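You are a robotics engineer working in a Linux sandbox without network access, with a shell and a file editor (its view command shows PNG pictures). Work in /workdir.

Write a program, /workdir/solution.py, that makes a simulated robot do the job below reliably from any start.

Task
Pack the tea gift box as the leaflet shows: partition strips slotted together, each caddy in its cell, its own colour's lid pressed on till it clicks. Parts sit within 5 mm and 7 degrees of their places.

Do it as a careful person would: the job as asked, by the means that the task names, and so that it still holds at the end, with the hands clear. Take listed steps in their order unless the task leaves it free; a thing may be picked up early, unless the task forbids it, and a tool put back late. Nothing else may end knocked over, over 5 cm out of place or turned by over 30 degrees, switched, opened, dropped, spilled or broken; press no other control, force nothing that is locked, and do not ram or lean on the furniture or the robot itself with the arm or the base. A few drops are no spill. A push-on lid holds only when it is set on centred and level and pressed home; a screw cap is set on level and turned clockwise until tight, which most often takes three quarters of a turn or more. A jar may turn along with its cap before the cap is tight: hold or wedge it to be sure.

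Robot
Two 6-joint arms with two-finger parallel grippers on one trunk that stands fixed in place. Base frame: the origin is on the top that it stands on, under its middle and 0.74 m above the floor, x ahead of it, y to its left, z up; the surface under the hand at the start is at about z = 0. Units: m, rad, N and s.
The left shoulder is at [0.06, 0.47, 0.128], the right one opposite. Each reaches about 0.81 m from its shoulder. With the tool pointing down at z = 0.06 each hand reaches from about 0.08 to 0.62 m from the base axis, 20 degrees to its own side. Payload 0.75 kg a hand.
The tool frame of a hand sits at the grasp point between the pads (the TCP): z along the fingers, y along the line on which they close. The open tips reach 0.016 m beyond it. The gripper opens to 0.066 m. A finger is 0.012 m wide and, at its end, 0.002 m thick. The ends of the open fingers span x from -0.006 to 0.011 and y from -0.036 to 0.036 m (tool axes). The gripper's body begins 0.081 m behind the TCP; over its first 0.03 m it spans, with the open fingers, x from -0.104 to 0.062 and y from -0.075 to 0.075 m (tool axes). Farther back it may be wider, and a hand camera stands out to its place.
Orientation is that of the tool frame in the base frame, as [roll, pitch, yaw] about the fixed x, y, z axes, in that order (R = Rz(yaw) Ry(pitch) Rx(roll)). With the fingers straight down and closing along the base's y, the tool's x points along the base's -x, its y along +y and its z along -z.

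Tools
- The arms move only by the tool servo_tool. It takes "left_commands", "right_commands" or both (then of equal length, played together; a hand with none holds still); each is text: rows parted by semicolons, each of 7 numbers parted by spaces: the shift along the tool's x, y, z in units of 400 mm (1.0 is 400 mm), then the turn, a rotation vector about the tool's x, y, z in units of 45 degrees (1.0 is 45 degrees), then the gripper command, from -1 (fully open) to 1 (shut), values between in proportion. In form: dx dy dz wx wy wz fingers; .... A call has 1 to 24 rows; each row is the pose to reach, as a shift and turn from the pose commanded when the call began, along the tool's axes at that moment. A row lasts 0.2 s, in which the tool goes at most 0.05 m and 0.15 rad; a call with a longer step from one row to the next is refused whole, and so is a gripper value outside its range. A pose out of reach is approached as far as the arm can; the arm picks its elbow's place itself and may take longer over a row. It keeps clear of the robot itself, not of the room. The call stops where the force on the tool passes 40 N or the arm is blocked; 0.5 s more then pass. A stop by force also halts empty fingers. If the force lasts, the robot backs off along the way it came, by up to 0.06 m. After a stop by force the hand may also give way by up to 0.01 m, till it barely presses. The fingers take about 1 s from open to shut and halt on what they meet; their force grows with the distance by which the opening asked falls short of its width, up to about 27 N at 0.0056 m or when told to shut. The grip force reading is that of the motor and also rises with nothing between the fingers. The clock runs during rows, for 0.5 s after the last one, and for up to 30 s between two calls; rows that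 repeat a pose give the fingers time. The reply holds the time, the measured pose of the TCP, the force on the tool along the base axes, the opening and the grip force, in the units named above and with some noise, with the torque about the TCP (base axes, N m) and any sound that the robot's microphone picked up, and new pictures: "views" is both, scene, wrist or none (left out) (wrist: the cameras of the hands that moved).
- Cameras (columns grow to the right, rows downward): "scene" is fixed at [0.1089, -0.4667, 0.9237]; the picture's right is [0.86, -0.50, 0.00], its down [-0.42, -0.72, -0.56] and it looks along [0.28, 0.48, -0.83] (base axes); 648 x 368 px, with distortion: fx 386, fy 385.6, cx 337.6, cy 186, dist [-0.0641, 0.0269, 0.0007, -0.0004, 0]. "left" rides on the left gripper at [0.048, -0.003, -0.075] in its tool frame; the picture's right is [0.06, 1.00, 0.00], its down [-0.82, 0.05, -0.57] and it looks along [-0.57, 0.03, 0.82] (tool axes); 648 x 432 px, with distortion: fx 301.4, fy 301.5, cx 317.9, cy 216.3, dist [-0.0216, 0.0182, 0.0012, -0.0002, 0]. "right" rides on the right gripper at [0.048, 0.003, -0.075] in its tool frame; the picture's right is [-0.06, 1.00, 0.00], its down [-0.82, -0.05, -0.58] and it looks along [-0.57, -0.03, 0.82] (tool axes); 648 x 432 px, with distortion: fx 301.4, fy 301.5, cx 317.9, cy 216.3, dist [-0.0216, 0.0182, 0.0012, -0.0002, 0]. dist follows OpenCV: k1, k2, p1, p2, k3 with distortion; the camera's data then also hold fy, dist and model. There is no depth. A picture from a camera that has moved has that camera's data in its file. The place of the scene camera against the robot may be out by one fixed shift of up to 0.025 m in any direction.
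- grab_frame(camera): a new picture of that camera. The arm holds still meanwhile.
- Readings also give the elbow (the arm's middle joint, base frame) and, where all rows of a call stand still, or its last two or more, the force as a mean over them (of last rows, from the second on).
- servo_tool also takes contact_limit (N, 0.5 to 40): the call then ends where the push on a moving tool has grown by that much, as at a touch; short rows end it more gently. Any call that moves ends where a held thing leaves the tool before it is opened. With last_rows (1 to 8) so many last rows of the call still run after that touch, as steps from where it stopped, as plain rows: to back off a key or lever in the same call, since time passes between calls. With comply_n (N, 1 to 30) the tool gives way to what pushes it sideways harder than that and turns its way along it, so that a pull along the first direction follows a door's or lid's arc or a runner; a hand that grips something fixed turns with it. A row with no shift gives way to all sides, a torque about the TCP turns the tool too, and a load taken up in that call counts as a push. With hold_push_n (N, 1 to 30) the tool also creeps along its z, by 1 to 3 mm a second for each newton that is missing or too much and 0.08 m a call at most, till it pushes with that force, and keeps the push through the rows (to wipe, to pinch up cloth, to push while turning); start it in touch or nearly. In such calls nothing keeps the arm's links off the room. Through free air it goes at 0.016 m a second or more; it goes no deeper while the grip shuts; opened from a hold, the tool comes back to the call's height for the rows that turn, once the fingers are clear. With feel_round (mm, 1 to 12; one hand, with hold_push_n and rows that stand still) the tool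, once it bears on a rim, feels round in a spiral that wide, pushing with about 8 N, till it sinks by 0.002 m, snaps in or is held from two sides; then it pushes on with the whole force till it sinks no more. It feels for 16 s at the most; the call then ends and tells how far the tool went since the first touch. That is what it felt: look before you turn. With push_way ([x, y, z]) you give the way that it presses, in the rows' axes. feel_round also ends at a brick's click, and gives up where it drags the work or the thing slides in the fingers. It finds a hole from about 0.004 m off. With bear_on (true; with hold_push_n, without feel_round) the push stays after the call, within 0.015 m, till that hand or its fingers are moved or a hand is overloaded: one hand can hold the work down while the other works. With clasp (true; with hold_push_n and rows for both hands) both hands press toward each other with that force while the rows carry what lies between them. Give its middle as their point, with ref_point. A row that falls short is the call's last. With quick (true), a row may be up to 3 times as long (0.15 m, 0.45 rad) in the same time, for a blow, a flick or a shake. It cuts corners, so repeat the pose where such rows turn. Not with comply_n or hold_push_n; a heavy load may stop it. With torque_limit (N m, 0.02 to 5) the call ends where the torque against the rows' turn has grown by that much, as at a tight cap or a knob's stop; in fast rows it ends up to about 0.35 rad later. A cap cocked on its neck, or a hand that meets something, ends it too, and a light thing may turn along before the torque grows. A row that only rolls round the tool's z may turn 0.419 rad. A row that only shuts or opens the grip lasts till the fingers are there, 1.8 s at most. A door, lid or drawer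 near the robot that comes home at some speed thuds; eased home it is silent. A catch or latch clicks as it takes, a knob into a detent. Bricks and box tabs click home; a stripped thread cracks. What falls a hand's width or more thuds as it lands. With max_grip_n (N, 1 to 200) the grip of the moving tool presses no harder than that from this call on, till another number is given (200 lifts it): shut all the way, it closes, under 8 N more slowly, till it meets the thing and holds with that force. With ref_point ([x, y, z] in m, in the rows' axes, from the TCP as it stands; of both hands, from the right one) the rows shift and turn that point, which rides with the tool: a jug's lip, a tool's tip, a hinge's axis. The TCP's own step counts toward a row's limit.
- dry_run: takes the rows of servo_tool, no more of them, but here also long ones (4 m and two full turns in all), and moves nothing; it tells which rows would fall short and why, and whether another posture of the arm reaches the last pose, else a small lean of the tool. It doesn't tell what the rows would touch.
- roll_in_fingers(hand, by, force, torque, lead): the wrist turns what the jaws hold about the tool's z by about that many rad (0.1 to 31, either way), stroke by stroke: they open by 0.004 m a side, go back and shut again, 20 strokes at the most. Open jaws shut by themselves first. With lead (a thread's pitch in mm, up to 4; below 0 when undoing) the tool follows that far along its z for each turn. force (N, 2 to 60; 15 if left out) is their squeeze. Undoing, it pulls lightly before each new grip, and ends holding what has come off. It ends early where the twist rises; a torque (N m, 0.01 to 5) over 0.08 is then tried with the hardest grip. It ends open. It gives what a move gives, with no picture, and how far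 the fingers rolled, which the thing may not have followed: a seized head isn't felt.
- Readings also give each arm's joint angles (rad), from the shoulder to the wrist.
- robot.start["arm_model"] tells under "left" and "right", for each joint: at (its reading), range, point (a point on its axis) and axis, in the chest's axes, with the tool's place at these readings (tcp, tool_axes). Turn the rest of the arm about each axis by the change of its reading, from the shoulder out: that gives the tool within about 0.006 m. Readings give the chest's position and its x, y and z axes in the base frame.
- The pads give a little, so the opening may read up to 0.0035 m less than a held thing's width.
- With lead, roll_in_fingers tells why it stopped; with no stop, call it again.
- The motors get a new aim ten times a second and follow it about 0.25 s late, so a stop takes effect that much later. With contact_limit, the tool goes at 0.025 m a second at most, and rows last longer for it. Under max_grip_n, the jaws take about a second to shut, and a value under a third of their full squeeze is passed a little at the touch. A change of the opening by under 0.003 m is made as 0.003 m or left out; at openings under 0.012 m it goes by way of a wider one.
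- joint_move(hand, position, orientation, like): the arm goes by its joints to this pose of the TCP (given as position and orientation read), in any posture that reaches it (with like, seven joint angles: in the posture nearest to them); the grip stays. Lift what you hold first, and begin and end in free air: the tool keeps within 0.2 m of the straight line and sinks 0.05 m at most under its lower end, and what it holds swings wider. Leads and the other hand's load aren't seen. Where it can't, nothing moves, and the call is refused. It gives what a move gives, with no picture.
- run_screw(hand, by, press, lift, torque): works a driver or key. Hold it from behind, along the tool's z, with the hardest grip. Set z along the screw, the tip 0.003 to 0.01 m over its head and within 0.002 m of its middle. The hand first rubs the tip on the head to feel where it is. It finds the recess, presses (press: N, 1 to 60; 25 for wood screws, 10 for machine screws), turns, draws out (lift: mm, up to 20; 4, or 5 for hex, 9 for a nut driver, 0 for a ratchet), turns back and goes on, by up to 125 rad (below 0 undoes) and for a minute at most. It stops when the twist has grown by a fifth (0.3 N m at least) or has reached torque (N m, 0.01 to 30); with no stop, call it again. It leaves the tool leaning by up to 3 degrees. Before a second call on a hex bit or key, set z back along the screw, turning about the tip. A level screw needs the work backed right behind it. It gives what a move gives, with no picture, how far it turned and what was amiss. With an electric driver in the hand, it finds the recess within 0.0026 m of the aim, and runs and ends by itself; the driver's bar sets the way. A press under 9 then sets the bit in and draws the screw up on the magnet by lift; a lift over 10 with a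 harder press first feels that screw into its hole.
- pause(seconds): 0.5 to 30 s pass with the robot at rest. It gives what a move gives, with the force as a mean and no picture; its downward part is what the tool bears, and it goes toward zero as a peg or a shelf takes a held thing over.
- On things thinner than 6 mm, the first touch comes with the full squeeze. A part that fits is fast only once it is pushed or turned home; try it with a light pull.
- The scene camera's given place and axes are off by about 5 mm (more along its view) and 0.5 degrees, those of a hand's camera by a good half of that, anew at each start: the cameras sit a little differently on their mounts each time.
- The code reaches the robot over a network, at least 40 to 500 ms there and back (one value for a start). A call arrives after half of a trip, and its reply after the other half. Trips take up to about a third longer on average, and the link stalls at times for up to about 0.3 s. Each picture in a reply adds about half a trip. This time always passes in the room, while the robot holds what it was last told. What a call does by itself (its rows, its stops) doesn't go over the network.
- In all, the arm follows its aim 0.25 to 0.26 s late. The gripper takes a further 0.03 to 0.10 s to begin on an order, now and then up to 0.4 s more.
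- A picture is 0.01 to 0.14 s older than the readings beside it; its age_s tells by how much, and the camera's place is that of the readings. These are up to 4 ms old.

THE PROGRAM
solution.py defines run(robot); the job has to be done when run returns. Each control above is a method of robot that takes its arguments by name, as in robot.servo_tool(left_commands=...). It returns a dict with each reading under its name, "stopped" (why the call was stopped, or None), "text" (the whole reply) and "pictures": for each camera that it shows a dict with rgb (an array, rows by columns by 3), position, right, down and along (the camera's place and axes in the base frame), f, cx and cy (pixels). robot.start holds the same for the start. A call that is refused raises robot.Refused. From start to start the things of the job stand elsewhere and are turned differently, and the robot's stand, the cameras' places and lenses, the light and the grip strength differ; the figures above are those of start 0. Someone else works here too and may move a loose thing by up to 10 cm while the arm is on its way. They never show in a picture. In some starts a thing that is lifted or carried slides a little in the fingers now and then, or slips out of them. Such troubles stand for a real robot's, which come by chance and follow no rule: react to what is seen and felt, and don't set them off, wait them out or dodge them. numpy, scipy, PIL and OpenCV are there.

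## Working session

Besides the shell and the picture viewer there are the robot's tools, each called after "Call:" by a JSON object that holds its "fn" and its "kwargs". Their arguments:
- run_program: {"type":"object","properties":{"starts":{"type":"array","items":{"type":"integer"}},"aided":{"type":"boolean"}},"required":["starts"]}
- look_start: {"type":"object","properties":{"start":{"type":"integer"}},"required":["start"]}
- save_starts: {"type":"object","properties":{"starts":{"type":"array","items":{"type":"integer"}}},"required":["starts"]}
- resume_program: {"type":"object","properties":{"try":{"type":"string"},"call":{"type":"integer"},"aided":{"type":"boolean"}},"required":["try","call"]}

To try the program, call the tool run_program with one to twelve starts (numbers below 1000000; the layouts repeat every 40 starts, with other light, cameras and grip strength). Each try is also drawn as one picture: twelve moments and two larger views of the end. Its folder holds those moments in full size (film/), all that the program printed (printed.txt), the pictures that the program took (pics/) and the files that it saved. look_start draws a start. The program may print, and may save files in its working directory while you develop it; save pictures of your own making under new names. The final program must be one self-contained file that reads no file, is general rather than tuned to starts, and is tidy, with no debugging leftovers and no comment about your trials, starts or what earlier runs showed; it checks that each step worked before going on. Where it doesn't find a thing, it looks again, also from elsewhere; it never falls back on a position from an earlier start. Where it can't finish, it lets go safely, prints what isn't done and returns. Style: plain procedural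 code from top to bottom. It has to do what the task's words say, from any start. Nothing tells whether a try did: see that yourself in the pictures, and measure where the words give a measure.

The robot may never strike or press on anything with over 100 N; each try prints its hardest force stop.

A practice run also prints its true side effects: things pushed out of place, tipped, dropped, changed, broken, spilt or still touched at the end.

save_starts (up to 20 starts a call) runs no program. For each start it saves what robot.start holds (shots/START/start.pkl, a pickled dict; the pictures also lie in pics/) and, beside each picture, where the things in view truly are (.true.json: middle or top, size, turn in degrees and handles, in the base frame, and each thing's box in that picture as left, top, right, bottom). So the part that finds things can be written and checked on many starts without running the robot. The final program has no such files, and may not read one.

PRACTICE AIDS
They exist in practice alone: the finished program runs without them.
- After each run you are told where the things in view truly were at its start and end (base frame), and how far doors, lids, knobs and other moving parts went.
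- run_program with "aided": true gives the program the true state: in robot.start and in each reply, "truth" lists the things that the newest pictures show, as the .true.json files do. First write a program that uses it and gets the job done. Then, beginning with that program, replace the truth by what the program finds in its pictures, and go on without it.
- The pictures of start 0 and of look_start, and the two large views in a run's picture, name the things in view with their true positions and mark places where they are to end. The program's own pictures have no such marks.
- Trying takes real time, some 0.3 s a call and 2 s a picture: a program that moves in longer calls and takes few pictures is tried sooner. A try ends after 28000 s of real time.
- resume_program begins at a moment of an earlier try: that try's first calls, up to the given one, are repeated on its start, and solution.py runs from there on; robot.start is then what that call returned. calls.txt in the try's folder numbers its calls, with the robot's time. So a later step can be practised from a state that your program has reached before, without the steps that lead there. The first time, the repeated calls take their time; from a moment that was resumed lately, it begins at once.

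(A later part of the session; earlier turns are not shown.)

```bash
cd /workdir; cat dev/s/10_head.py; sed -n 1,409p dev/s/80_work.py | head -210
```

```text
"""Pack the tea gift box: partition strips, then each row of caddies and their lids.

The arms' readings are off by degrees, so each arm first learns its errors from what its hand camera sees
of the box and the mat. All planning is done in the table frame: its origin lies on the table under the
middle of the box as it was found, x points to the leaflet, y to the left and z up. Poses are 4 x 4 matrices.
"""
from functools import partial
from itertools import product
from types import SimpleNamespace as Record

import cv2
import numpy as np
from numpy.linalg import inv, norm
from scipy.optimize import linear_sum_assignment
from scipy.spatial.transform import Rotation

X, Y, Z = np.eye(3)
MM = 0.001
DEG = np.pi / 180

# The kit.
MAT_LOW, MAT_HIGH = np.array([-0.183, -0.38, 0.0]), np.array([0.127, 0.38, 0.008])
MAT_TOP = MAT_HIGH[2]
BOX = np.array([0.0555, 0.1134, 0.0427])         # half depth, half length, height of the rim
WALL, LINER, LINER_TOP, FLOOR = 0.0027, 0.0045, 0.0414, 0.0124
PITCH = 0.054                                    # from cell to cell
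HALF = {"long strip": np.array([0.002, 0.109, 0.023]), "short strip": np.array([0.002, 0.0515, 0.023]),
        "caddy": np.array([0.0229, 0.0229, 0.035]), "lid": np.array([0.0232, 0.0232, 0.008])}
NECK_RADIUS, NECK_HEIGHT, SEAL_RADIUS = 0.020, 0.0115, 0.0169
HOLDERS = {"long strip": [0.097], "short strip": [-0.090, -0.128, -0.166]}
LID_SEAT = 0.032                                 # from a caddy's middle to that of its lid
LEAFLET_FOOT, LEAFLET_SLOPE, LEAFLET_SIZE = 0.1376, 0.572, (0.42, 0.31)
PLAN_PITCH, PLAN_OFFSET = 0.0335, -0.101         # the leaflet's view from above, and its place from the middle
PAINT = {"red": (160, 44, 42), "orange": (205, 115, 48), "yellow": (195, 168, 36), "green": (55, 125, 56),
         "white": (200, 200, 196), "blue": (48, 86, 170), "purple": (108, 66, 148), "black": (50, 50, 51)}
MAT_PAINT, NECK_PAINT = np.array([78, 89, 96]), np.full(3, 115)

# The robot.
SHOULDER = {"left": np.array([0.06, 0.47, 0.128]), "right": np.array([0.06, -0.47, 0.128])}
UPPER_ARM, FOREARM, HAND = np.array([0.05955, 0.0, 0.3]), 0.3, 0.1997
JOINT_LOW = np.array([-3.0, -1.75, 0.30, -3.0, 0.15, -3.0])
JOINT_HIGH = np.array([3.0, 1.18, 2.95, 3.0, 2.15, 3.0])
# Points of the hand (tool frame), and how far from the foot of its own arm the robot keeps each of them.
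GUARDED = np.array([[0, 0.041, -0.039], [0, -0.041, -0.039], [-0.084, 0, -0.098], [0, 0, 0.01]])
GUARD, ARM_FOOT = np.array([0.151, 0.151, 0.139, 0.127]), np.array([0, 0, -0.106])
ARM_BASE, POST = np.array([0.1, 0.1, 0.02]), np.array([0.05, 0.05, 0.6])      # half sizes
FULL_OPENING, TIP = 0.066, 0.0173
PAD = np.array([0.0035, 0.0, TIP - 0.008])       # the middle of the pads, in the tool frame
FRICTION_LAG = np.array([1.4, 8.3, 6.5, 3.0, 3.5, 3.0]) * MM       # rad by which a joint trails its aim
STIFFNESS = np.array([43, 265, 227, 78, 37, 10])                   # N m per rad
# Spread of an arm's unknown errors: joint zeros, sag under gravity, shoulder's place, hand's pose.
ERROR_SPREAD = np.r_[np.array([3, 1.5, 1.5, 4, 3, 4, 2, 2, 1, 2, 1, 1, 1]) * DEG, 0.03, 0.03, 0.003,
                     np.full(3, 1 * MM), np.full(3, 0.4 * DEG)]
POSE_SPREAD = np.r_[np.full(3, 0.5 * MM), np.full(3, 0.12 * DEG)]  # what these errors leave unexplained

# Where the left hand takes its pictures (base frame: x, y, z, heading, lean); the right hand's are mirrored.
BOX_STANDS = [(0.33, 0.05, 0.19, 0, -5), (0.21, 0.03, 0.17, 0, 10), (0.36, 0.04, 0.15, -40, 25),
              (0.38, 0.13, 0.17, -80, 15)]
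TABLE_STANDS = [(0.50, 0.40, 0.27, -90, -20), (0.40, 0.45, 0.27, -135, -20), (0.35, 0.40, 0.27, 0, -20),
                (0.45, 0.29, 0.22, 0, -8), (0.35, 0.20, 0.27, 0, -20), (0.28, 0.30, 0.27, 0, -20),
                (0.20, 0.25, 0.27, -135, -20), (0.10, 0.25, 0.27, -90, -20), (0.12, 0.25, 0.27, -45, -20)]
LEAFLET_STANDS = [(0.40, 0.10, 0.24, 0, 15), (0.36, 0.0, 0.22, -15, 25)]
REST_STAND = (0.24, 0.33, 0.22, -38, 0)

# Ways to hold a part: the lean of the fingers (degrees), and how far ahead of and above its middle the pads lie (mm).
GRASPS = {"long strip": [(lean, ahead, 17) for lean in (0, 15, 25) for ahead in (-27, 27)],
          "short strip": [(lean, ahead, 17) for lean in (0, 15, 25) for ahead in (-23, 23)],
          "caddy": [(0, 0, 23), (10, 0, 23), (20, 0, 23.5), (28, 0, 24), (50, 0, 10), (60, 0, 10), (70, 0, 10),
                    *[(way * lean, way * ahead, above) for way in (1, -1) for lean, ahead, above in
                      ((50, 0, 20), (65, -4, 18), (90, -4, 18), (90, 0, 0), (110, 0, 0), (90, -4, -24), (110, -4, -24),
                       (120, -4, -24), (130, -4, -24), (155, 0, -24))]],
          "lid": [(0, 0, 3), (10, 0, 3.8), (20, 0, 4.3), (28, 0, 4.5)]}
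SPREAD_FINGERS = {"long strip": 0.022, "short strip": 0.022, "caddy": 0.058, "lid": 0.058}
ENTRY = {"long strip": 0.030, "short strip": 0.046, "caddy": 0.046, "lid": 0.011}    # first touch, above the place
CARRY_HEIGHT = 0.10                              # of the underside of a part
VIEW_HEIGHT = 0.085                              # of the hand over its grasp, to look at a part

# Colour contrasts across an edge, from outside to inside.
REDDER, WARMER, BRIGHTER = np.array([0.7, -0.7, 0]), np.array([0.7, 0, -0.7]), np.full(3, 0.58)
ANY = np.zeros(3)


class Trouble(Exception):
    """Something went wrong that another try may mend."""


class Hopeless(Exception):
    """A step cannot be finished."""


# ---------------------------------------------------------------- looking

def newest_view(arm):
    if arm.name not in (arm.reply.get("pictures") or {}):
        take(arm, arm.robot.grab_frame(camera=arm.name))
    return make_view(arm, arm.reply)


def lose(thing):
    """Mark a part as one that has to be searched for."""
    thing.pose, thing.last_seen = None, thing.pose


def fit_box(world, view, load, slack, reaches):
    """Fit the box to a view, letting it slide on the mat by about slack millimetres."""
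    prior = loosely([slack * MM, slack * MM, 0.01 * MM], [1e-4, 1e-4, slack * 0.4 * DEG])
    return align([view], box_outline, world.box, prior, reaches, known_solids(world, load))


def move_box(world, pose):
    """The box stands loose on the mat: follow it, and with it what it holds."""
    for thing in world.things:
        if thing.pose is not None and in_box(thing.pose[:3, 3]):
            thing.pose = pose @ inv(world.box) @ thing.pose
    world.box = pose


def look(world, arm):
    """Take in the hand's newest picture: where its load sits in the fingers, where the hand and the box really are."""
    view = newest_view(arm)
    place_view(arm, view)
    if arm.held:
        find_grip(arm, view)
    near = norm(view.camera[:2, 3] - world.box[:2, 3]) < 0.2
    if near:
        steady = fit_box(world, view, arm.held, 1, (5, 3, 2))
        pushed = fit_box(world, view, arm.held, 5, (24, 16, 11, 7, 5, 3, 2))
        if pushed.count > 60 and pushed.share > max(steady.share + 0.25, 0.7):
            note("SLID", gap(pushed.pose, world.box)[[0, 1, 5]] / [MM, MM, DEG], steady.share, pushed.share)
            move_box(world, pushed.pose)
    registered = register(arm, view, world.box, known_solids(world, arm.held))
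    arm.bias = gap(view.camera @ inv(arm.mount), true_pose(arm.errors, view.q))
    note("look", registered, arm.bias / [MM, MM, MM, DEG, DEG, DEG])
    if registered and near:
        fit = fit_box(world, view, arm.held, 1, (5, 3, 2))
        note("box", fit.count, fit.share, gap(fit.pose, np.eye(4))[[0, 1, 5]] / [MM, MM, DEG])
        if fit.count > 30 and fit.share > 0.5:
            move_box(world, fit.pose)
    return view


def find_grip(arm, view):
    """Fit the held part's pose in the tool frame, and mask the part out of the view."""
    thing, grip, pads = arm.held, arm.grip, frame(PAD)
    own = Record(**{**vars(view), "camera": arm.mount})
    if is_strip(thing):
        arm.grip = find_droop(thing, arm.first_grip, own)
    else:
        outline = partial(seen_from, inv(pads) @ grip, partial(outline_of, thing))
        tight = loosely(np.array([0.5, 0.3, 0.5]) * MM, np.array([0.4, 0.6, 0.4]) * DEG)
        loose = loosely(np.array([3, 0.3, 3]) * MM, np.array([0.4, 5, 0.4]) * DEG)
        steady = align([own], outline, pads, tight, (6, 4, 3, 2))
        slid = align([own], outline, pads, loose, (24, 16, 11, 7, 4, 3, 2))
        arm.grip = (slid if slid.share > steady.share + 0.12 else steady).pose @ inv(pads) @ grip
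        note("grip", steady.count, steady.share, slid.share, gap(arm.grip, grip) / [MM, MM, MM, DEG, DEG, DEG], gap(slid.pose, pads) / [MM, MM, MM, DEG, DEG, DEG])
    points = apply(arm.grip, part_points(thing))
    pixels, depth = project(own, points)
    mask = np.zeros(view.free.shape, np.uint8)
    cv2.fillConvexPoly(mask, cv2.convexHull(np.int32(pixels[depth > 0.02])), 1)
    view.free = view.free & (cv2.dilate(mask, np.ones((13, 13), np.uint8)) == 0)


def calibrate(world, arm):
    """Take an arm's pictures of the whole table and learn its errors from them. Gives the views."""
    views = []
    for stand in BOX_STANDS + TABLE_STANDS:
        move(arm, stand_pose(arm, stand), step=0.04, picture=True)
        views.append(newest_view(arm))
        reset_command(arm)
    move(arm, stand_pose(arm, REST_STAND))
    find_mount(arm, views)
    for first in views:
        place_view(arm, first)
        box = find_box(first)
        if box is not None:
            break
    else:
        raise Hopeless("the box was not found")
    centre_on(arm, box)
    for view in [first] + views + views:
        register(arm, view, world.box, known_solids(world))
    if len(arm.sightings) < 4:
        raise Hopeless(f"the {arm.name} hand could not tell where it is")
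    balance(arm, views)
    note("calibrated", arm.name, len(arm.sightings))
    return views


def survey(world):
    """Calibrate both arms, read the leaflet and find all parts; those not found are searched for later."""
    for arm in world.arms:
        reset_command(arm)
        move(arm, stand_pose(arm, REST_STAND))
    views = [view for arm in world.arms for view in calibrate(world, arm)]
    world.layout, sure, leaflet = read_leaflet(views)
    for arm, stand in product(world.arms, LEAFLET_STANDS):
        if sure < 0.3:
            travel(world, arm, stand_pose(arm, stand), picture=True)
            views.append(look(world, arm))
            world.layout, sure, leaflet = read_leaflet(views)
    note("leaflet", sure, "".join(colour[:3] for colour in world.layout), leaflet[0][1, 3])
    if sure < 0.1:
        raise Hopeless("the leaflet could not be read")
    left, right = (arm.errors[13:16] * [1, 1, 0] for arm in world.arms)
    world.fixed += [leaflet, (frame(left), ARM_BASE, True), (frame(right), ARM_BASE, True),
                    (frame((left + right) / 2 - SHOULDER["left"][0] * X), POST, True)]
    for thing in filter(is_strip, world.things):
        thing.pose = measure_strip(thing, thing.pose, views, known_solids(world, thing)).pose
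    locate([thing for thing in world.things if thing.pose is None], views, known_solids(world))
    note("found", [(t.kind[0] + t.colour, round(float(t.score), 2) if t.pose is not None else None) for t in world.things[4:]])


def review(world, things, views):
    """Bring resting parts' poses up to date where the views show them; a part that has gone gets None."""
    for thing in things:
        in_front = hiders(world, thing)
        fit = refine(thing, thing.pose, views, in_front, (9, 6, 4, 3, 2))
        if fit.score > 0.4 and norm(gap(fit.pose, thing.pose)[:3]) > 3 * MM:
            note("moved", thing.kind, thing.colour, fit.score, gap(fit.pose, thing.pose) / [MM, MM, MM, DEG, DEG, DEG])
            thing.pose = fit.pose
        elif fit.score < 0.15 and fit.count > 45 and paint_match(thing, thing.pose[None], views, in_front)[1] > 0.7:
            note("gone", thing.kind, thing.colour, fit.score, fit.count)
            lose(thing)


def search_for(world, thing):
    """Look for a part, first where it was last seen, then around there, then over the whole table."""
    views, spot = [], thing.last_seen[:3, 3]
    for arm in sorted(world.arms, key=lambda arm: norm(arm.errors[13:16] - spot)):
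        spread_fingers(arm, FULL_OPENING)
        stands = [stand_pose(arm, stand) for stand in BOX_STANDS + TABLE_STANDS]
        stands.sort(key=lambda pose: norm((pose[:3, 3] + pose[:3, 2] * pose[2, 3] - spot)[:2]))
        for count, stand in enumerate(stands, 1):
            travel(world, arm, stand, picture=True)
            views.append(look(world, arm))
            if is_strip(thing):
                fit = measure_strip(thing, thing.last_seen, views, known_solids(world))
                found = count > 3 and fit.score > 0.3
            else:
                fit = refine_either_way(thing, thing.last_seen, views, hiders(world, thing), (9, 6, 4, 3, 2))
                found = count > 1 and fit.score > 0.55
            if found:
                thing.pose = fit.pose
                return
            if count in (4, 8, len(stands)):
                review(world, loose_parts(world), views)
                missing = [other for other in world.things if other.pose is None and not is_strip(other)]
                locate(missing, views, known_solids(world))
                note("search", [(t.kind, t.colour, (float(t.score), t.pose[:3, 3] / MM, t.pose[:3, 2]) if t.pose is not None else None) for t in missing])
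                if thing.pose is not None and (thing.score > 0.5 or len(views) == 2 * len(stands)):
                    return
                thing.pose = None
    raise Trouble(f"the {thing.colour} {thing.kind} was not found")


# ---------------------------------------------------------------- handling

def go(world, arm, goal, picture=False):
    """Take an arm through free air to a pose, if need be by way of its place of rest."""
    reset_command(arm)
    start, rest, load = true_pose(arm.errors, arm.aim), stand_pose(arm, REST_STAND), (arm.held, arm.grip)
    route = plan_route(world, arm, start, goal, *load)
    if route is None:
        halves = [plan_route(world, arm, *ends, *load) for ends in ((start, rest), (rest, goal))]
        if None in halves:
            raise Trouble("the way is not free")
        route = halves[0] + halves[1]
    if not move(arm, *route, step=0.025 if arm.held else 0.035, picture=picture):
        raise Trouble("the arm was stopped on its way")


def travel(world, arm, goal, picture=False):
    """Take an arm to a pose, after parking the other one."""
    for other in world.arms:
        rest = stand_pose(other, REST_STAND)
        if other is not arm and norm(gap(rest, tool_pose(other))[:3]) > 0.02:
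            go(world, other, rest)
    go(world, arm, goal, picture)


def aimed(arm, pose):
    """The pose to ask for, given how far the hand was last seen to be from where it was thought to be."""
    return nudged(pose, -arm.bias)


def sight(world, arm, thing):
    """Look at a resting part and bring its pose up to date. Gives the view."""
    view = look(world, arm)
    if is_strip(thing):
        fit = find_cut_face(thing, thing.pose, view)
        thing.mottle = mottle_along(thing, fit.pose[None], view)[0]
    else:
        in_front = hiders(world, thing)
        fit = refine(thing, thing.pose, [view], in_front, (14, 9, 6, 4, 3, 2))
        if thing.kind == "caddy" and fit.pose[2, 2] > 0.5 and neck_match(fit.pose, [view], in_front) < 0.2:
            fit.score = fit.share = 0.0
    note("sight", arm.bias[:3] / MM, fit.count, fit.share, fit.score, gap(fit.pose, thing.pose) / [MM, MM, MM, DEG, DEG, DEG])
    if fit.score > 0.2 or (fit.share > 0.55 and fit.count > 25):
        thing.pose = fit.pose
    elif not thing.done:
```

```bash
cd /workdir; sed -n 210,409p dev/s/80_work.py; cat dev/s/90_main.py
```

```text
    elif not thing.done:
        lose(thing)
        raise Trouble("it is not where it was")
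    if covers(world, thing):
        part(world, "caddy", thing.colour).pose[:2, 3] = thing.pose[:2, 3]
    return view


def covers(world, thing):
    """Whether this is a lid that sits on its caddy."""
    if thing.kind != "lid":
        return False
    caddy = part(world, "caddy", thing.colour)
    return caddy.done and apart(thing.pose, raised(caddy.pose, LID_SEAT)) < 0.009


def centred(thing, grip):
    """A part's pose in the tool frame once the pads have drawn it to their middle and squared it up."""
    axis = grip[:3, 0 if is_strip(thing) else 2]
    wanted = Y * np.sign(axis[1]) if is_strip(thing) else unit(axis * [1, 0, 1])
    return nudged(grip, np.r_[-grip[1, 3] * Y, np.cross(axis, wanted)])


def pick(world, arm, thing, grasp, wary):
    """Take a part and lift it; a wary hand first checks that the part's neighbours are still where they were."""
    planned = thing.pose
    spread_fingers(arm, SPREAD_FINGERS[thing.kind] if is_strip(thing) else FULL_OPENING)
    travel(world, arm, viewpoint(thing.pose @ grasp, VIEW_HEIGHT), picture=True)
    view = sight(world, arm, thing)
    near = [other for other in loose_parts(world) if other is not thing and norm(gap(other.pose, planned)[:3]) < 0.11]
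    review(world, near if wary else [], [view])
    if any(other.pose is None for other in near) or apart(thing.pose, planned) > 0.007:
        raise Trouble("something has been moved")
    spread_fingers(arm, SPREAD_FINGERS[thing.kind])
    entry = apply(thing.pose, part_points(thing))[:, 2].max() - (thing.pose @ grasp @ frame(TIP * Z))[2, 3]
    move(arm, aimed(arm, raised(thing.pose @ grasp, entry + 0.014)), step=0.02, picture=True)
    sight(world, arm, thing)
    if apart(thing.pose, planned) > 0.009:
        raise Trouble("it has been moved")
    if descend(arm, aimed(arm, thing.pose @ grasp), entry) > 4 * MM:
        raise Trouble("the fingers met something")
    set_fingers(arm, 0)
    note("width", opening(arm), arm.reply[arm.name + "_gripper_force"])
    if abs(opening(arm) + MM - 2 * HALF[thing.kind][0]) > min(4 * MM, HALF[thing.kind][0]):
        raise Trouble("the fingers missed it")
    arm.held = thing
    arm.grip = arm.first_grip = centred(thing, inv(nudged(tool_pose(arm), arm.bias)) @ thing.pose)
    note("GRIP", arm.name, thing.kind, thing.colour, list(np.round(arm.grip.ravel(), 5).tolist()))
    rise(arm, headroom(thing, thing.pose), 0.012)


def seat_of(world, thing):
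    """The pose at which a part belongs; a loose lid belongs on its caddy, wherever in its cell that stands."""
    seat = world.box @ thing.place
    if thing.kind == "lid" and not thing.clicked:
        seat[:2, 3] = part(world, "caddy", thing.colour).pose[:2, 3]
    return seat


def set_down(world, arm, goal):
    """Set the held part down on the table."""
    travel(world, arm, raised(goal @ inv(arm.grip), headroom(arm.held, goal)))
    entry = 0.012 if is_strip(arm.held) else 0.0
    move(arm, aimed(arm, raised(goal, entry + 0.014) @ inv(arm.grip)), step=0.015, picture=True)
    look(world, arm)
    descend(arm, aimed(arm, goal @ inv(arm.grip)), entry)
    let_go(arm, goal)


def insert(world, arm, goal):
    """Put the held part into its seat, turned as at this goal, and look how it sits."""
    thing, entry = arm.held, ENTRY[arm.held.kind]
    spin, arm.heard = frame(turn=(inv(seat_of(world, thing)) @ goal)[:3, :3]), ""
    travel(world, arm, raised(goal @ inv(arm.grip), headroom(thing, goal)))
    for aside in np.array([[0, 0, 0], [0, 0, 0], [1, 1, 0], [-1, -1, 0], [1, -1, 0], [-1, 1, 0]]) * MM:
        move(arm, aimed(arm, raised(goal, entry + 0.014) @ inv(arm.grip)), step=0.015, picture=True)
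        look(world, arm)
        goal = seat_of(world, thing) @ spin
        short = descend(arm, aimed(arm, shifted(goal, aside) @ inv(arm.grip)), entry)
        if short < max(entry / 4, 4 * MM) or "snap" in arm.heard:
            break
        note("JAM", short / MM)
        rise(arm, entry + 0.020 - short)
        reset_command(arm)
    else:
        raise Trouble("it does not go in")
    let_go(arm, goal)
    thing.clicked |= "snap" in arm.heard
    spread_fingers(arm, FULL_OPENING)
    move(arm, viewpoint(goal @ inv(arm.grip), VIEW_HEIGHT), step=0.02, picture=True)
    sight(world, arm, thing)


def press(world, arm, lid):
    """Bear down on a lid with the fingertips, ever harder till it clicks."""
    turn = tool_pose(arm)[:3, :3]
    touch = aimed(arm, frame(lid.pose[:3, 3] + HALF["lid"][2] * Z - turn @ [0.006, 0, TIP], turn))
    spread_fingers(arm, 0.014)
    move(arm, raised(touch, 0.016), step=0.02)
    descend(arm, touch, 0.0)
    lever = gap(forward(arm.aim + 1e-5 * np.eye(6)), forward(arm.aim))[:, 2] / 1e-5
    for load in range(8, 52, 4):
        leads = -np.array([[load - 2], [load]]) * lever / STIFFNESS + arm.way * friction(arm.aim)
        free = play(arm, np.tile(arm.aim, (2, 1)), leads)
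        slid = gap(touch, tool_pose(arm))
        note("press", load, push(arm), slid / [MM, MM, MM, DEG, DEG, DEG], arm.heard)
        if not free or "snap" in arm.heard or push(arm) > 33 or norm(slid[:3]) > 0.008:
            break
        arm.aim = joints_for(arm, shifted(true_pose(arm.errors, arm.aim), slid[:3] * [0.5, 0.5, 0]))
    if free:
        play(arm, np.tile(arm.aim, (4, 1)), -np.linspace(load, 0, 5)[1:, None] * lever / STIFFNESS)
    lid.clicked = "snap" in arm.heard
    lid.pose = raised(lid.pose, -MM * lid.clicked)
    move(arm, viewpoint(touch, 0.025), step=0.01)
    spread_fingers(arm, FULL_OPENING)
    reset_command(arm)
    move(arm, viewpoint(touch, VIEW_HEIGHT - 0.012), step=0.02, picture=True)
    sight(world, arm, lid)


def let_go(arm, pose):
    """Leave the held part at this pose: open the fingers a little and draw them up."""
    thing, arm.held = arm.held, None
    thing.pose = pose
    set_fingers(arm, 2 * HALF[thing.kind][0] + 0.011)
    rise(arm, 0.03, 0.008)
    reset_command(arm)


def clear_hands(world):
    """After trouble: take a part that is still held back to where it came from, and lift the hands clear."""
    for arm in world.arms:
        thing = arm.held
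        if thing:
            rise(arm, headroom(thing, tool_pose(arm) @ arm.grip))
            set_down(world, arm, thing.pose)
            lose(thing)
        if tool_pose(arm)[2, 3] < 0.12:
            set_fingers(arm, max(opening(arm), 0.012) + 0.008)
            rise(arm, 0.13 - tool_pose(arm)[2, 3])


def finished(world, thing):
    """Whether a part sits in its place, and a lid has clicked."""
    return apart(seat_of(world, thing), thing.pose) < 0.005 and (thing.clicked or thing.kind != "lid")


def carry(world, plan, wary):
    """Make one move of a part: into its seat, or to a free place on the table."""
    thing, arm, grasp, stop = plan.thing, plan.arm, plan.grasp, plan.stop
    note("plan", thing.kind, thing.colour, arm.name, describe(thing.pose @ grasp), describe(stop @ grasp))
    arm.snags.append(thing.pose @ grasp)
    if in_box(stop[:3, 3]) and thing.kind == "lid" and not covers(world, thing):
        spread_fingers(arm, FULL_OPENING)
        travel(world, arm, viewpoint(stop @ grasp, VIEW_HEIGHT), picture=True)
        sight(world, arm, part(world, "caddy", thing.colour))
    pick(world, arm, thing, grasp, wary)
    arm.snags[-1] = stop @ grasp
    if not in_box(stop[:3, 3]):
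        set_down(world, arm, stop)
    else:
        insert(world, arm, stop)
        if covers(world, thing) and not thing.clicked:
            press(world, arm, thing)
        if not finished(world, thing):
            raise Trouble("it does not sit right")
    arm.snags.pop()


def bring(world, thing):
    """Bring a part to its place, and try again after trouble. Gives up after too many tries."""
    troubles = 0
    for arm in world.arms:
        arm.snags = []
    for _ in range(14):
        try:
            if troubles:
                clear_hands(world)
            for other in sorted(world.things, key=lambda other: other is thing):
                if other.pose is None and (other is thing or other.searches < 2):
                    other.searches += 1
                    search_for(world, other)
            thing.done = finished(world, thing)
            if thing.done or troubles > 5:
                return
            seat = seat_of(world, thing)
            plan = (plan_move(world, thing, seat) or plan_clearing(world, thing)
                    or plan_move(world, thing, seat, needed=-3 * MM))
            if plan is None:
                lose(thing)
                raise Trouble("no hand can take it there")
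            carry(world, plan, wary=troubles == 0)
        except (Trouble, world.arms[0].robot.Refused) as trouble:
            print(f"{thing.colour} {thing.kind}: {trouble}")
            note("TROUBLE", trouble)
            troubles += 1
            if thing.pose is None and thing.searches > 4:
                return


# ---------------------------------------------------------------- the job

def make_world(robot):
    """The arms and the parts. A part's pose is None as long as it has to be searched for."""
    strips = [(kind, "card", frame([x, 0, MAT_TOP + HALF[kind][2]])) for kind in HOLDERS for x in HOLDERS[kind]]
    rounds = [(kind, colour, None) for kind in ("caddy", "lid") for colour in PAINT]
    things = [Record(kind=kind, colour=colour, pose=pose, last_seen=np.eye(4), searches=0, clicked=False, done=False)
              for kind, colour, pose in strips + rounds]
    arms = [make_arm(robot, name) for name in SHOULDER]
    return Record(arms=arms, things=things, fixed=holder_blocks(), box=np.eye(4))


def steps_of(world):
    """The parts in the order of the leaflet's steps; each is given its place in the box."""
    height = FLOOR + HALF["long strip"][2]
    places = [frame(height * Z)] + [frame([0, y * PITCH, height], about(2, 90 * DEG)) for y in (0, 1, -1)]
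    steps = [thing for thing in world.things if is_strip(thing)]
    for x, colours in ((PITCH / 2, world.layout[:4]), (-PITCH / 2, world.layout[4:])):
        for kind, above in (("caddy", 0), ("lid", LID_SEAT)):
            steps += [part(world, kind, colour) for colour in colours]
            places += [frame([x, (1.5 - k) * PITCH, FLOOR + HALF["caddy"][2] + above]) for k in range(4)]
    for thing, place in zip(steps, places):
        thing.place = place
    return steps


def can_begin(thing, earlier):
    """A step needs all strips before it, and a lid needs its caddy."""
    return all(other.done for other in earlier if is_strip(other) or other.colour == thing.colour)


def withdraw(world):
    """Put down whatever is held and park both hands."""
    for arm in world.arms:
        try:
            clear_hands(world)
            go(world, arm, stand_pose(arm, REST_STAND))
        except (Trouble, arm.robot.Refused) as trouble:
            print(f"The {arm.name} hand could not be parked: {trouble}")
            if arm.held:
                descend(arm, raised(tool_pose(arm), -tool_pose(arm)[2, 3]), 0.0)
                let_go(arm, None)


def run(robot):
    world = make_world(robot)
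    try:
        survey(world)
        steps = steps_of(world)
        for count, thing in enumerate(steps):
            if can_begin(thing, steps[:count]):
                bring(world, thing)
    except (Trouble, Hopeless, robot.Refused) as trouble:
        print(f"Cannot go on: {trouble}")
    withdraw(world)
    undone = [f"{thing.colour} {thing.kind}" for thing in world.things if not thing.done]
    print("Not done: " + ", ".join(undone) if undone else "The box is packed.")
```

```bash
cd /workdir; cut -c1-170 runs/033_start3032/calls.txt | awk 'NR>=1 && NR<=5'; grep -n -i "thud\|left the\|slip" runs/033_start3032/calls.txt | head; ls runs/033_start3032/pics | head; cat dev/mont.py
```

```text
1 1.4 s joint_move
2 3.9 s servo_tool
3 4.9 s joint_move
4 7.2 s servo_tool
5 9.8 s servo_tool
000_left.json
000_left.png
000_right.json
000_right.png
000_scene.json
000_scene.png
006_left.json
006_left.png
007_left.json
007_left.png
import cv2,sys,numpy as np
def mont(files,cols,out,scale=1.0,labels=None):
    ims=[cv2.imread(f) if isinstance(f,str) else f for f in files]
    ims=[cv2.resize(i,None,fx=scale,fy=scale,interpolation=cv2.INTER_AREA if scale<1 else cv2.INTER_CUBIC) for i in ims]
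    h=max(i.shape[0] for i in ims);w=max(i.shape[1] for i in ims)
    rows=(len(ims)+cols-1)//cols
    M=np.zeros((rows*h,cols*w,3),np.uint8)
    for k,i in enumerate(ims):
        i=i.copy()
        if labels: cv2.putText(i,str(labels[k]),(4,16),0,0.55,(0,255,255),2)
        M[k//cols*h:k//cols*h+i.shape[0],k%cols*w:k%cols*w+i.shape[1]]=i
    cv2.imwrite(out,M)
if __name__=='__main__':
    mont(sys.argv[4:],int(sys.argv[2]),sys.argv[1],float(sys.argv[3]),[f.split('/')[-1][:-4] for f in sys.argv[4:]])
```

```bash
cd /workdir; cat dev/s/50_move.py; cat dev/s/70_plan.py
```

```text
# ---------------------------------------------------------------- moving

def make_arm(robot, name):
    """All that is kept about an arm.

    errors, spread and sightings are its calibration; bias is what that left unexplained in the last picture.
    aim is the joint angles that it was last sent to, way the direction in which each joint last went.
    held is the part in its fingers, grip that part's pose in the tool frame; snags are grasps that went wrong.
    """
    errors = np.r_[np.zeros(13), SHOULDER[name] - 0.375 * X, np.zeros(6)]
    arm = Record(robot=robot, name=name, side=1 if name == "left" else -1, reply=robot.start, heard="",
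                 errors=errors, first_errors=errors.copy(), spread=np.diag(ERROR_SPREAD ** 2), sightings={},
                 bias=np.zeros(6), gains=np.ones(3), way=np.zeros(6), command=None, adrift=True,
                 fingers=-1.0, held=None, grip=None, snags=[])
    arm.aim = inverse(read_pose(arm, arm.reply))
    return arm


def tool_pose(arm):
    """Where the tool is now, in the table frame."""
    return true_pose(arm.errors, inverse(read_pose(arm, arm.reply)))


def opening(arm):
    return arm.reply[arm.name + "_gripper_width"]


def push(arm):
    """The force with which the tool bears down."""
    return arm.reply[arm.name + "_contact_force"][2]


def droop(q):
    """What a joint's aim needs on top to hold the arm up against gravity."""
    upper, fore = np.sin(q[..., 1:2] + 0.2), np.sin(q[..., 1:2] + q[..., 2:3])
    return -(upper * [0, 15, 0, 0, 0, 0] + fore * [0, 11, 8.5, 0, 0, 0]) * MM


def friction(q):
    """By how much each joint trails its aim; the shoulder's share grows with its load."""
    return FRICTION_LAG + np.sin(q[..., 1:2] + 0.2) * [0, 7 * MM, 0, 0, 0, 0]


def take(arm, reply):
    """Keep a call's readings, and the sounds that came with them."""
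    arm.reply = reply
    arm.heard += str(reply.get("heard", ""))


def reset_command(arm):
    """Rows count from the commanded pose, which a stop leaves inexact: command it outright, in free air."""
    if arm.adrift:
        pose = forward(arm.aim + droop(arm.aim))
        take(arm, arm.robot.joint_move(hand=arm.name, position=(pose[:3, 3] + SHOULDER[arm.name]).tolist(),
                                       orientation=Rotation.from_matrix(pose[:3, :3]).as_euler("xyz").tolist()))
        arm.command, arm.adrift = pose, False


def play(arm, aims, leads, picture=False):
    """Send the joints through these angles, each with its lead on top. Gives False where the arm was stopped."""
    poses = forward(aims + leads + droop(aims))
    for first in range(0, len(poses), 24):
        batch = poses[first:first + 24]
        steps = (gap(batch, arm.command).reshape(-1, 2, 3) @ arm.command[:3, :3]) / [[0.4], [45 * DEG]]
        rows = ";".join(" ".join(f"{value:.6f}" for value in [*step.ravel(), arm.fingers]) for step in steps)
        views = "wrist" if picture and first + 24 >= len(poses) else "none"
        take(arm, arm.robot.servo_tool(**{arm.name + "_commands": rows}, views=views))
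        if arm.reply["stopped"] or any("out of reach" in key for key in arm.reply):
            arm.command = read_pose(arm, arm.reply)
            arm.aim, arm.way, arm.adrift = inverse(arm.command), np.zeros(6), True
            note("STOP", arm.reply["stopped"], [key for key in arm.reply if "reach" in key])
            check_load(arm)
            return False
        arm.command, arm.aim = batch[-1], aims[first + len(batch) - 1]
        check_load(arm)
    return True


def check_load(arm):
    """Fingers that have shut too far have lost their part."""
    if arm.held and opening(arm) < HALF[arm.held.kind][0] * 0.8:
        arm.held.pose, arm.held.last_seen, arm.held = None, tool_pose(arm) @ arm.grip, None
        raise Trouble("it slipped out of the fingers")


def between(arm, start, goal, step):
    """Tool poses from start to goal on a straight line, turning the way that the wrist allows."""
    ends = []
    for pose in (start, goal):
        heading, pitch, roll = Rotation.from_matrix(pose[:3, :3] @ np.diag([-1.0, 1, -1])).as_euler("ZYX")
        waist, *_, twist = joints_for(arm, pose)
        ends.append(np.r_[pose[:3, 3], waist - twist + wrapped(heading - waist + twist), -pitch, roll])
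    change = ends[1] - ends[0]
    count = int(max(norm(change[:3]) / step, norm(change[3:]) / min(0.11, 4 * step))) + 1
    path = ends[0] + np.arange(1, count + 1)[:, None] / count * change
    return pointing(path[:, :3], *path[:, 3:].T)


def move(arm, *goals, step=0.03, picture=False):
    """Move the tool through these poses; each joint's aim leads by its friction in the way it is going."""
    poses = [true_pose(arm.errors, arm.aim)]
    for goal in goals:
        poses.extend(between(arm, poses[-1], goal, step))
    aims = joints_for(arm, np.array(poses[1:] + poses[-1:]))
    ways, mark = [], arm.aim
    for aim in aims:
        going = np.abs(aim - mark) > 1.5 * MM
        arm.way, mark = np.where(going, np.sign(aim - mark), arm.way), np.where(going, aim, mark)
        ways.append(arm.way)
    return play(arm, aims, ways * friction(aims), picture)


def rise(arm, height, step=0.01):
    move(arm, raised(true_pose(arm.errors, arm.aim), height), step=step)


def descend(arm, goal, entry):
    """Lower the tool to a pose in steps, each of which corrects the command by what the last one missed.

    Just over the height at which something may be in the way, the tool lingers till it is well in line.
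    Gives how far above the pose it has stayed.
    """
    offset, limits = np.zeros(6), np.array([4 * MM, 4 * MM, 9 * MM, DEG, DEG, DEG])

    def step_to(height):
        free = move(arm, nudged(raised(goal, height), offset), step=0.006)
        miss = gap(raised(goal, height), tool_pose(arm))
        offset[:] = np.clip(offset + np.clip(0.7 * miss, -limits / 3, limits / 3), -limits, limits)
        return miss, free and push(arm) < 11

    for count, height in enumerate(entry + np.linspace(0.009, 0.004, 8)):
        miss, free = step_to(height)
        if count and ((norm(miss[:2]) < 0.7 * MM and abs(miss[2]) < 2.5 * MM) or not free):
            break
    note("hover", count, miss / [MM, MM, MM, DEG, DEG, DEG], offset / [MM, MM, MM, DEG, DEG, DEG])
    if norm(miss[:2]) > 5 * MM:
        return height - miss[2]
    for height in np.linspace(max(entry - 0.005, 0), 0, int(entry / 0.016) + 2)[int(entry < 0.008):]:
        for _ in range(4):
            miss, free = step_to(height)
            if miss[2] > (-2.5 if height else -1.2) * MM or not free:
                break
        if miss[2] < -3 * MM:
            break
    note("down", gap(goal, tool_pose(arm)) / [MM, MM, MM, DEG, DEG, DEG], push(arm), offset[:3] / MM)
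    return height - miss[2]


def spread_fingers(arm, width):
    """Let the fingers go to a width along with the next move. A width of zero grips."""
    arm.fingers = float(np.clip(1 - 2 * width / FULL_OPENING, -1, 1))


def set_fingers(arm, width):
    """Open or shut the fingers with the arm at rest."""
    spread_fingers(arm, width)
    play(arm, np.tile(arm.aim, (3, 1)), arm.way * friction(arm.aim))


# ---------------------------------------------------------------- planning

def stand_pose(arm, stand):
    """The tool pose for one of the stands."""
    x, y, z, heading, lean = stand
    place = np.array([x, arm.side * y, z]) - SHOULDER[arm.name] + arm.errors[13:16]
    return pointing(place, arm.side * heading * DEG, lean * DEG)


def known_solids(world, *without):
    """All that may hide something or be in the way, but for the table and the mat."""
    things = [thing for thing in world.things if not any(thing is other for other in without)]
    return world.fixed + box_walls(world.box) + [solid_of(thing) for thing in things if thing.pose is not None]


def part(world, kind, colour):
    return next(thing for thing in world.things if (thing.kind, thing.colour) == (kind, colour))


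def loose_parts(world):
    return [thing for thing in world.things if thing.pose is not None and not thing.done and not is_strip(thing)]


def hiders(world, thing):
    """What may hide a part; a lid is not hidden by the caddy that it covers."""
    return known_solids(world, thing, part(world, "caddy", thing.colour) if thing.kind == "lid" else None)


def hand_points(width):
    """Points on the outside of the fingers, of the gripper's body and of its camera."""
    stations = np.array([0, 6, 13, 21, 30, 40, 51, 63, 80]) * MM
    back, across, outer, side = np.meshgrid(stations, [-1, 0, 1], [0, 1], [-1, 1])
    taper = np.minimum(back, 0.063)
    fingers = np.stack([PAD[0] + across * (0.0052 + (0.17 + 0.17 * outer) * taper),
                        side * (width / 2 + outer * (0.0025 + 0.42 * taper)), TIP - back], -1)
    body = np.stack(np.meshgrid(np.linspace(-0.106, 0.064, 7), np.linspace(-0.077, 0.077, 6), [-0.078, -0.14]), -1)
    return np.r_[fingers.reshape(-1, 3), body.reshape(-1, 3), [[0.067, y, -0.062] for y in (-0.022, 0, 0.022)]]


def part_points(thing):
    """Points on the rims of a part, in its own frame."""
    a, b, c = HALF[thing.kind]
    if is_strip(thing):
        return np.stack(np.meshgrid([-a, a], np.linspace(-b, b, 9), [-c, c]), -1).reshape(-1, 3)
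    return np.concatenate([arc(a, height, np.arange(12) * np.pi / 6, ANY)[:, :3] for height in (-c, c)])


def clearance(poses, points, obstacles):
    """How far points that ride with the poses stay from the obstacles, the mat and the table (up to 30 mm)."""
    points = apply(poses, points)
    nearest = np.minimum(points[..., 2] - np.where(off_mat(points)[0] < 0.003, MAT_TOP, 0), 0.03)
    for pose, half, is_round in obstacles:
        reach = np.abs(pose[:3, :3]) @ half + 0.03
        near = np.all(np.abs(points - pose[:3, 3]) < reach, axis=-1)
        nearest[near] = np.minimum(nearest[near], distance_to([(pose, half, is_round)], points[near]))
    return nearest.min(-1)


def grasps_of(thing):
    """Tool poses in a part's frame, by way of holding and by heading; the part looks the same from each heading."""
    lean, ahead, above = np.transpose(GRASPS[thing.kind])
    ways = pointing(np.c_[ahead, 0 * ahead, above] * MM, 0.0, lean * DEG) @ frame(-PAD)
    headings = np.array([-90, 90]) if is_strip(thing) else np.arange(24) * 15
    return frame(turn=about(2, headings * DEG)) @ ways[:, None]


def headroom(thing, pose):
    """How far a part at this pose has to rise to be carried over the others."""
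    return max(CARRY_HEIGHT - apply(pose, part_points(thing))[:, 2].min(), 0.025)


def viewpoint(tool, lift):
    """A tool pose raised, and drawn back as far as it leans, so that its camera still sees what it points at."""
    return shifted(tool, lift * (Z + np.maximum(-tool[..., 2, :1], 0) * unit(tool[..., :3, 0] * [1, 1, 0])))


def grasp_costs(arm, thing, pose, obstacles, needed):
    """How awkward each grasp of a part at this pose is for an arm; inf where it leaves less room than is needed."""
    tools = pose @ grasps_of(thing)
    tilt, roll = np.arccos(np.clip(-tools[..., 2, 2], -1, 1)), np.arcsin(np.abs(tools[..., 2, 1]).clip(0, 1))
    cost = (tilt / 0.6) ** 2 + (roll / 0.15) ** 2 + (norm((tools - pose)[..., :2, 3], axis=-1) / 0.03) ** 2
    for snag in arm.snags:
        cost += 6 * np.exp(-norm(gap(snag, tools) / np.repeat([0.03, 0.4], 3), axis=-1) ** 2)
    possible = (tilt < (32 if in_box(pose[:3, 3]) else 72) * DEG) & (roll < 32 * DEG)
    stops = np.stack([tools, viewpoint(tools, VIEW_HEIGHT), raised(tools, headroom(thing, pose))])
    possible[possible] = in_reach(arm, stops[:, possible]).all(0)
    q = joints_for(arm, stops[:, possible])
    strain = 10 * np.maximum(0.75 - q[..., 2], 0) ** 2 + 10 * np.maximum(0.6 - q[..., 4], 0) ** 2 \
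        + (q[..., 3] / 2.5) ** 2 + (q[..., 5] / 2.8) ** 4 + 25 * np.maximum(1 - body_room(q) / 0.03, 0) ** 2
    room = clearance(raised(stops[:2, possible], 3 * MM), hand_points(SPREAD_FINGERS[thing.kind]), obstacles).min(0)
    cost[possible] += np.where(room > needed, strain.max(0) + 12 * np.maximum(1 - room / 0.008, 0) ** 2, np.inf)
    return np.where(possible, cost, np.inf)


def stages_for(world, thing):
    """Free places where a part can be set down to be taken anew; a lying caddy may also be laid there."""
    x, y = np.meshgrid(np.arange(-0.25, 0.1, 0.05), np.arange(-0.35, 0.36, 0.05))
    spots = np.stack([x, y, 0 * x], -1).reshape(-1, 3)
    obstacles = known_solids(world, thing)
    spots = spots[(distance_to(obstacles, spots + 0.01 * Z) > 0.042) & (np.abs(off_mat(spots)[0]) > 0.028)]
    radius, _, half = HALF[thing.kind]
    stages = [frame(spots + (ground(spots) + half)[:, None] * Z)]
    if thing.pose[2, 2] < 0.5 and thing.kind == "caddy":
        room = np.minimum(distance_to(obstacles, spots), np.abs(off_mat(spots)[0]) + 0.04)
        roomy = spots[np.argsort(norm(spots - thing.pose[:3, 3], axis=1) - 3 * room)[:5]]
        stages += [with_axis(roomy + (ground(roomy) + radius)[:, None] * Z, heading, 90 * DEG)
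                   for heading in np.arange(8) * 45 * DEG]
    return np.concatenate(stages)


def plan_move(world, thing, goal, needed=2 * MM):
    """The first move on a part's easiest way to the goal: the arm, its grasp and the part's next pose; or None."""
    obstacles, grasps = known_solids(world, thing), grasps_of(thing)

    def costs_at(poses):
        return np.array([[grasp_costs(arm, thing, pose, obstacles, needed) for arm in world.arms] for pose in poses])

    poses = np.array([thing.pose, goal])
    costs = costs_at(poses)
    for _ in range(24 * np.isfinite(costs[0]).any()):
        if len(poses) == 2 and costs.min(-1).sum(0).min() > 8 and not is_strip(thing):
            stages = stages_for(world, thing)
            poses, costs = np.r_[poses, stages], np.r_[costs, costs_at(stages)]
        easiest = costs.min(-1).reshape(len(poses), -1)
        distance = norm(poses[:, None, :3, 3] - poses[None, :, :3, 3], axis=-1)
        exposed = np.clip(1 + off_mat(poses[:, :3, 3])[0] / 0.08, 0, 1.5)     # a caddy may roll off the mat there
        moves = easiest[:, None] + easiest[None] + 5 + (5 * distance + 3 * exposed)[..., None]
        onward = np.where(np.arange(len(poses)) == 1, 0, np.inf)
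        for _ in range(3):
            onward = np.minimum(onward, (moves.min(-1) + onward).min(1))
        total = moves[0] + onward[:, None]
        if not np.isfinite(total.min()):
            break
        stop, hand, way = np.unravel_index(np.argmin(total), costs.shape[:3])
        arm, (first, last) = world.arms[hand], np.argmin(costs[[0, stop], hand, way], axis=-1)
        grasp, leaving = grasps[way, first], poses[stop] @ grasps[way, last]
        lifted = raised(thing.pose @ grasp, headroom(thing, thing.pose))
        if not plan_route(world, arm, stand_pose(arm, REST_STAND), viewpoint(thing.pose @ grasp, VIEW_HEIGHT)):
            costs[0, hand, way, first] = np.inf
        elif not plan_route(world, arm, lifted, raised(leaving, headroom(thing, poses[stop])), thing, inv(grasp)):
            costs[stop, hand, way, last] = np.inf
            costs[0, hand, way] += 1
        else:
            return Record(thing=thing, arm=arm, grasp=grasp, stop=leaving @ inv(grasp))
    return None


def plan_clearing(world, thing):
    """A move that takes the nearest loose neighbour out of a part's way; or None."""
    def distance(pose, other):
        return norm((pose - other)[:2, 3])

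    for other in sorted(loose_parts(world), key=lambda other: distance(other.pose, thing.pose)):
        if other is not thing and distance(other.pose, thing.pose) < 0.1:
            stages, obstacles = stages_for(world, other), known_solids(world, other)
            stages = [stage for stage in stages if stage[2, 2] > 0.5 and distance(stage, thing.pose) > 0.12]
            stages.sort(key=lambda stage: distance(stage, other.pose) - 2 * distance_to(obstacles, stage[:3, 3]))
            for stage in stages[:3]:
                plan = plan_move(world, other, stage)
                if plan:
                    return plan
    return None


def routes_between(arm, start, goal):
    """Ways from one tool pose to another, as lists of poses: straight, higher up, drawn back, or joint by joint."""
    yield [goal]
    top = max(start[2, 3], goal[2, 3])
    lifted = [[raised(pose, top + lift - pose[2, 3]) for pose in (start, goal)] for lift in (0, 0.03, 0.06, 0.12)]
    for ends in lifted[:3]:
        yield ends + [goal]
    straight = between(arm, start, goal, 0.01)
    for lift in (0, 0.04):
        for back in (0.05, 0.1, 0.2, -0.05):
            yield [shifted(straight[len(straight) // 2], np.array([-back, 0, lift])), goal]
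    for ends in [[start, goal]] + lifted:
        yield list(true_pose(arm.errors, np.linspace(*joints_for(arm, np.array(ends)), 12))) + [goal]


def plan_route(world, arm, start, goal, load=None, grip=None):
    """Poses that lead the hand and its load to a goal, in reach and as clear of everything as may be."""
    points = hand_points(2 * HALF[load.kind][0] if load else FULL_OPENING)
    if load:
        points = np.r_[points, apply(grip, part_points(load))]
    best = (-0.008, None)
    for route in routes_between(arm, start, goal):
        poses = np.concatenate([start[None]] + [between(arm, a, b, 0.012) for a, b in zip([start] + route, route)])
        q = joints_for(arm, poses)
        if in_reach(arm, poses[3:]).all() and np.abs(np.diff(q, axis=0)).max() < 0.2:
            room = np.minimum(clearance(poses, points, known_solids(world, load)), body_room(q) - 0.01)
            gain = 0.0005 * np.arange(len(room))
            margin = (room - np.minimum(0.015, np.minimum(room[0] + gain, room[-1] + gain[::-1]))).min()
            best = max(best, (margin, route), key=lambda found: found[0])
            if margin > -MM:
                break
    return best[1]
```

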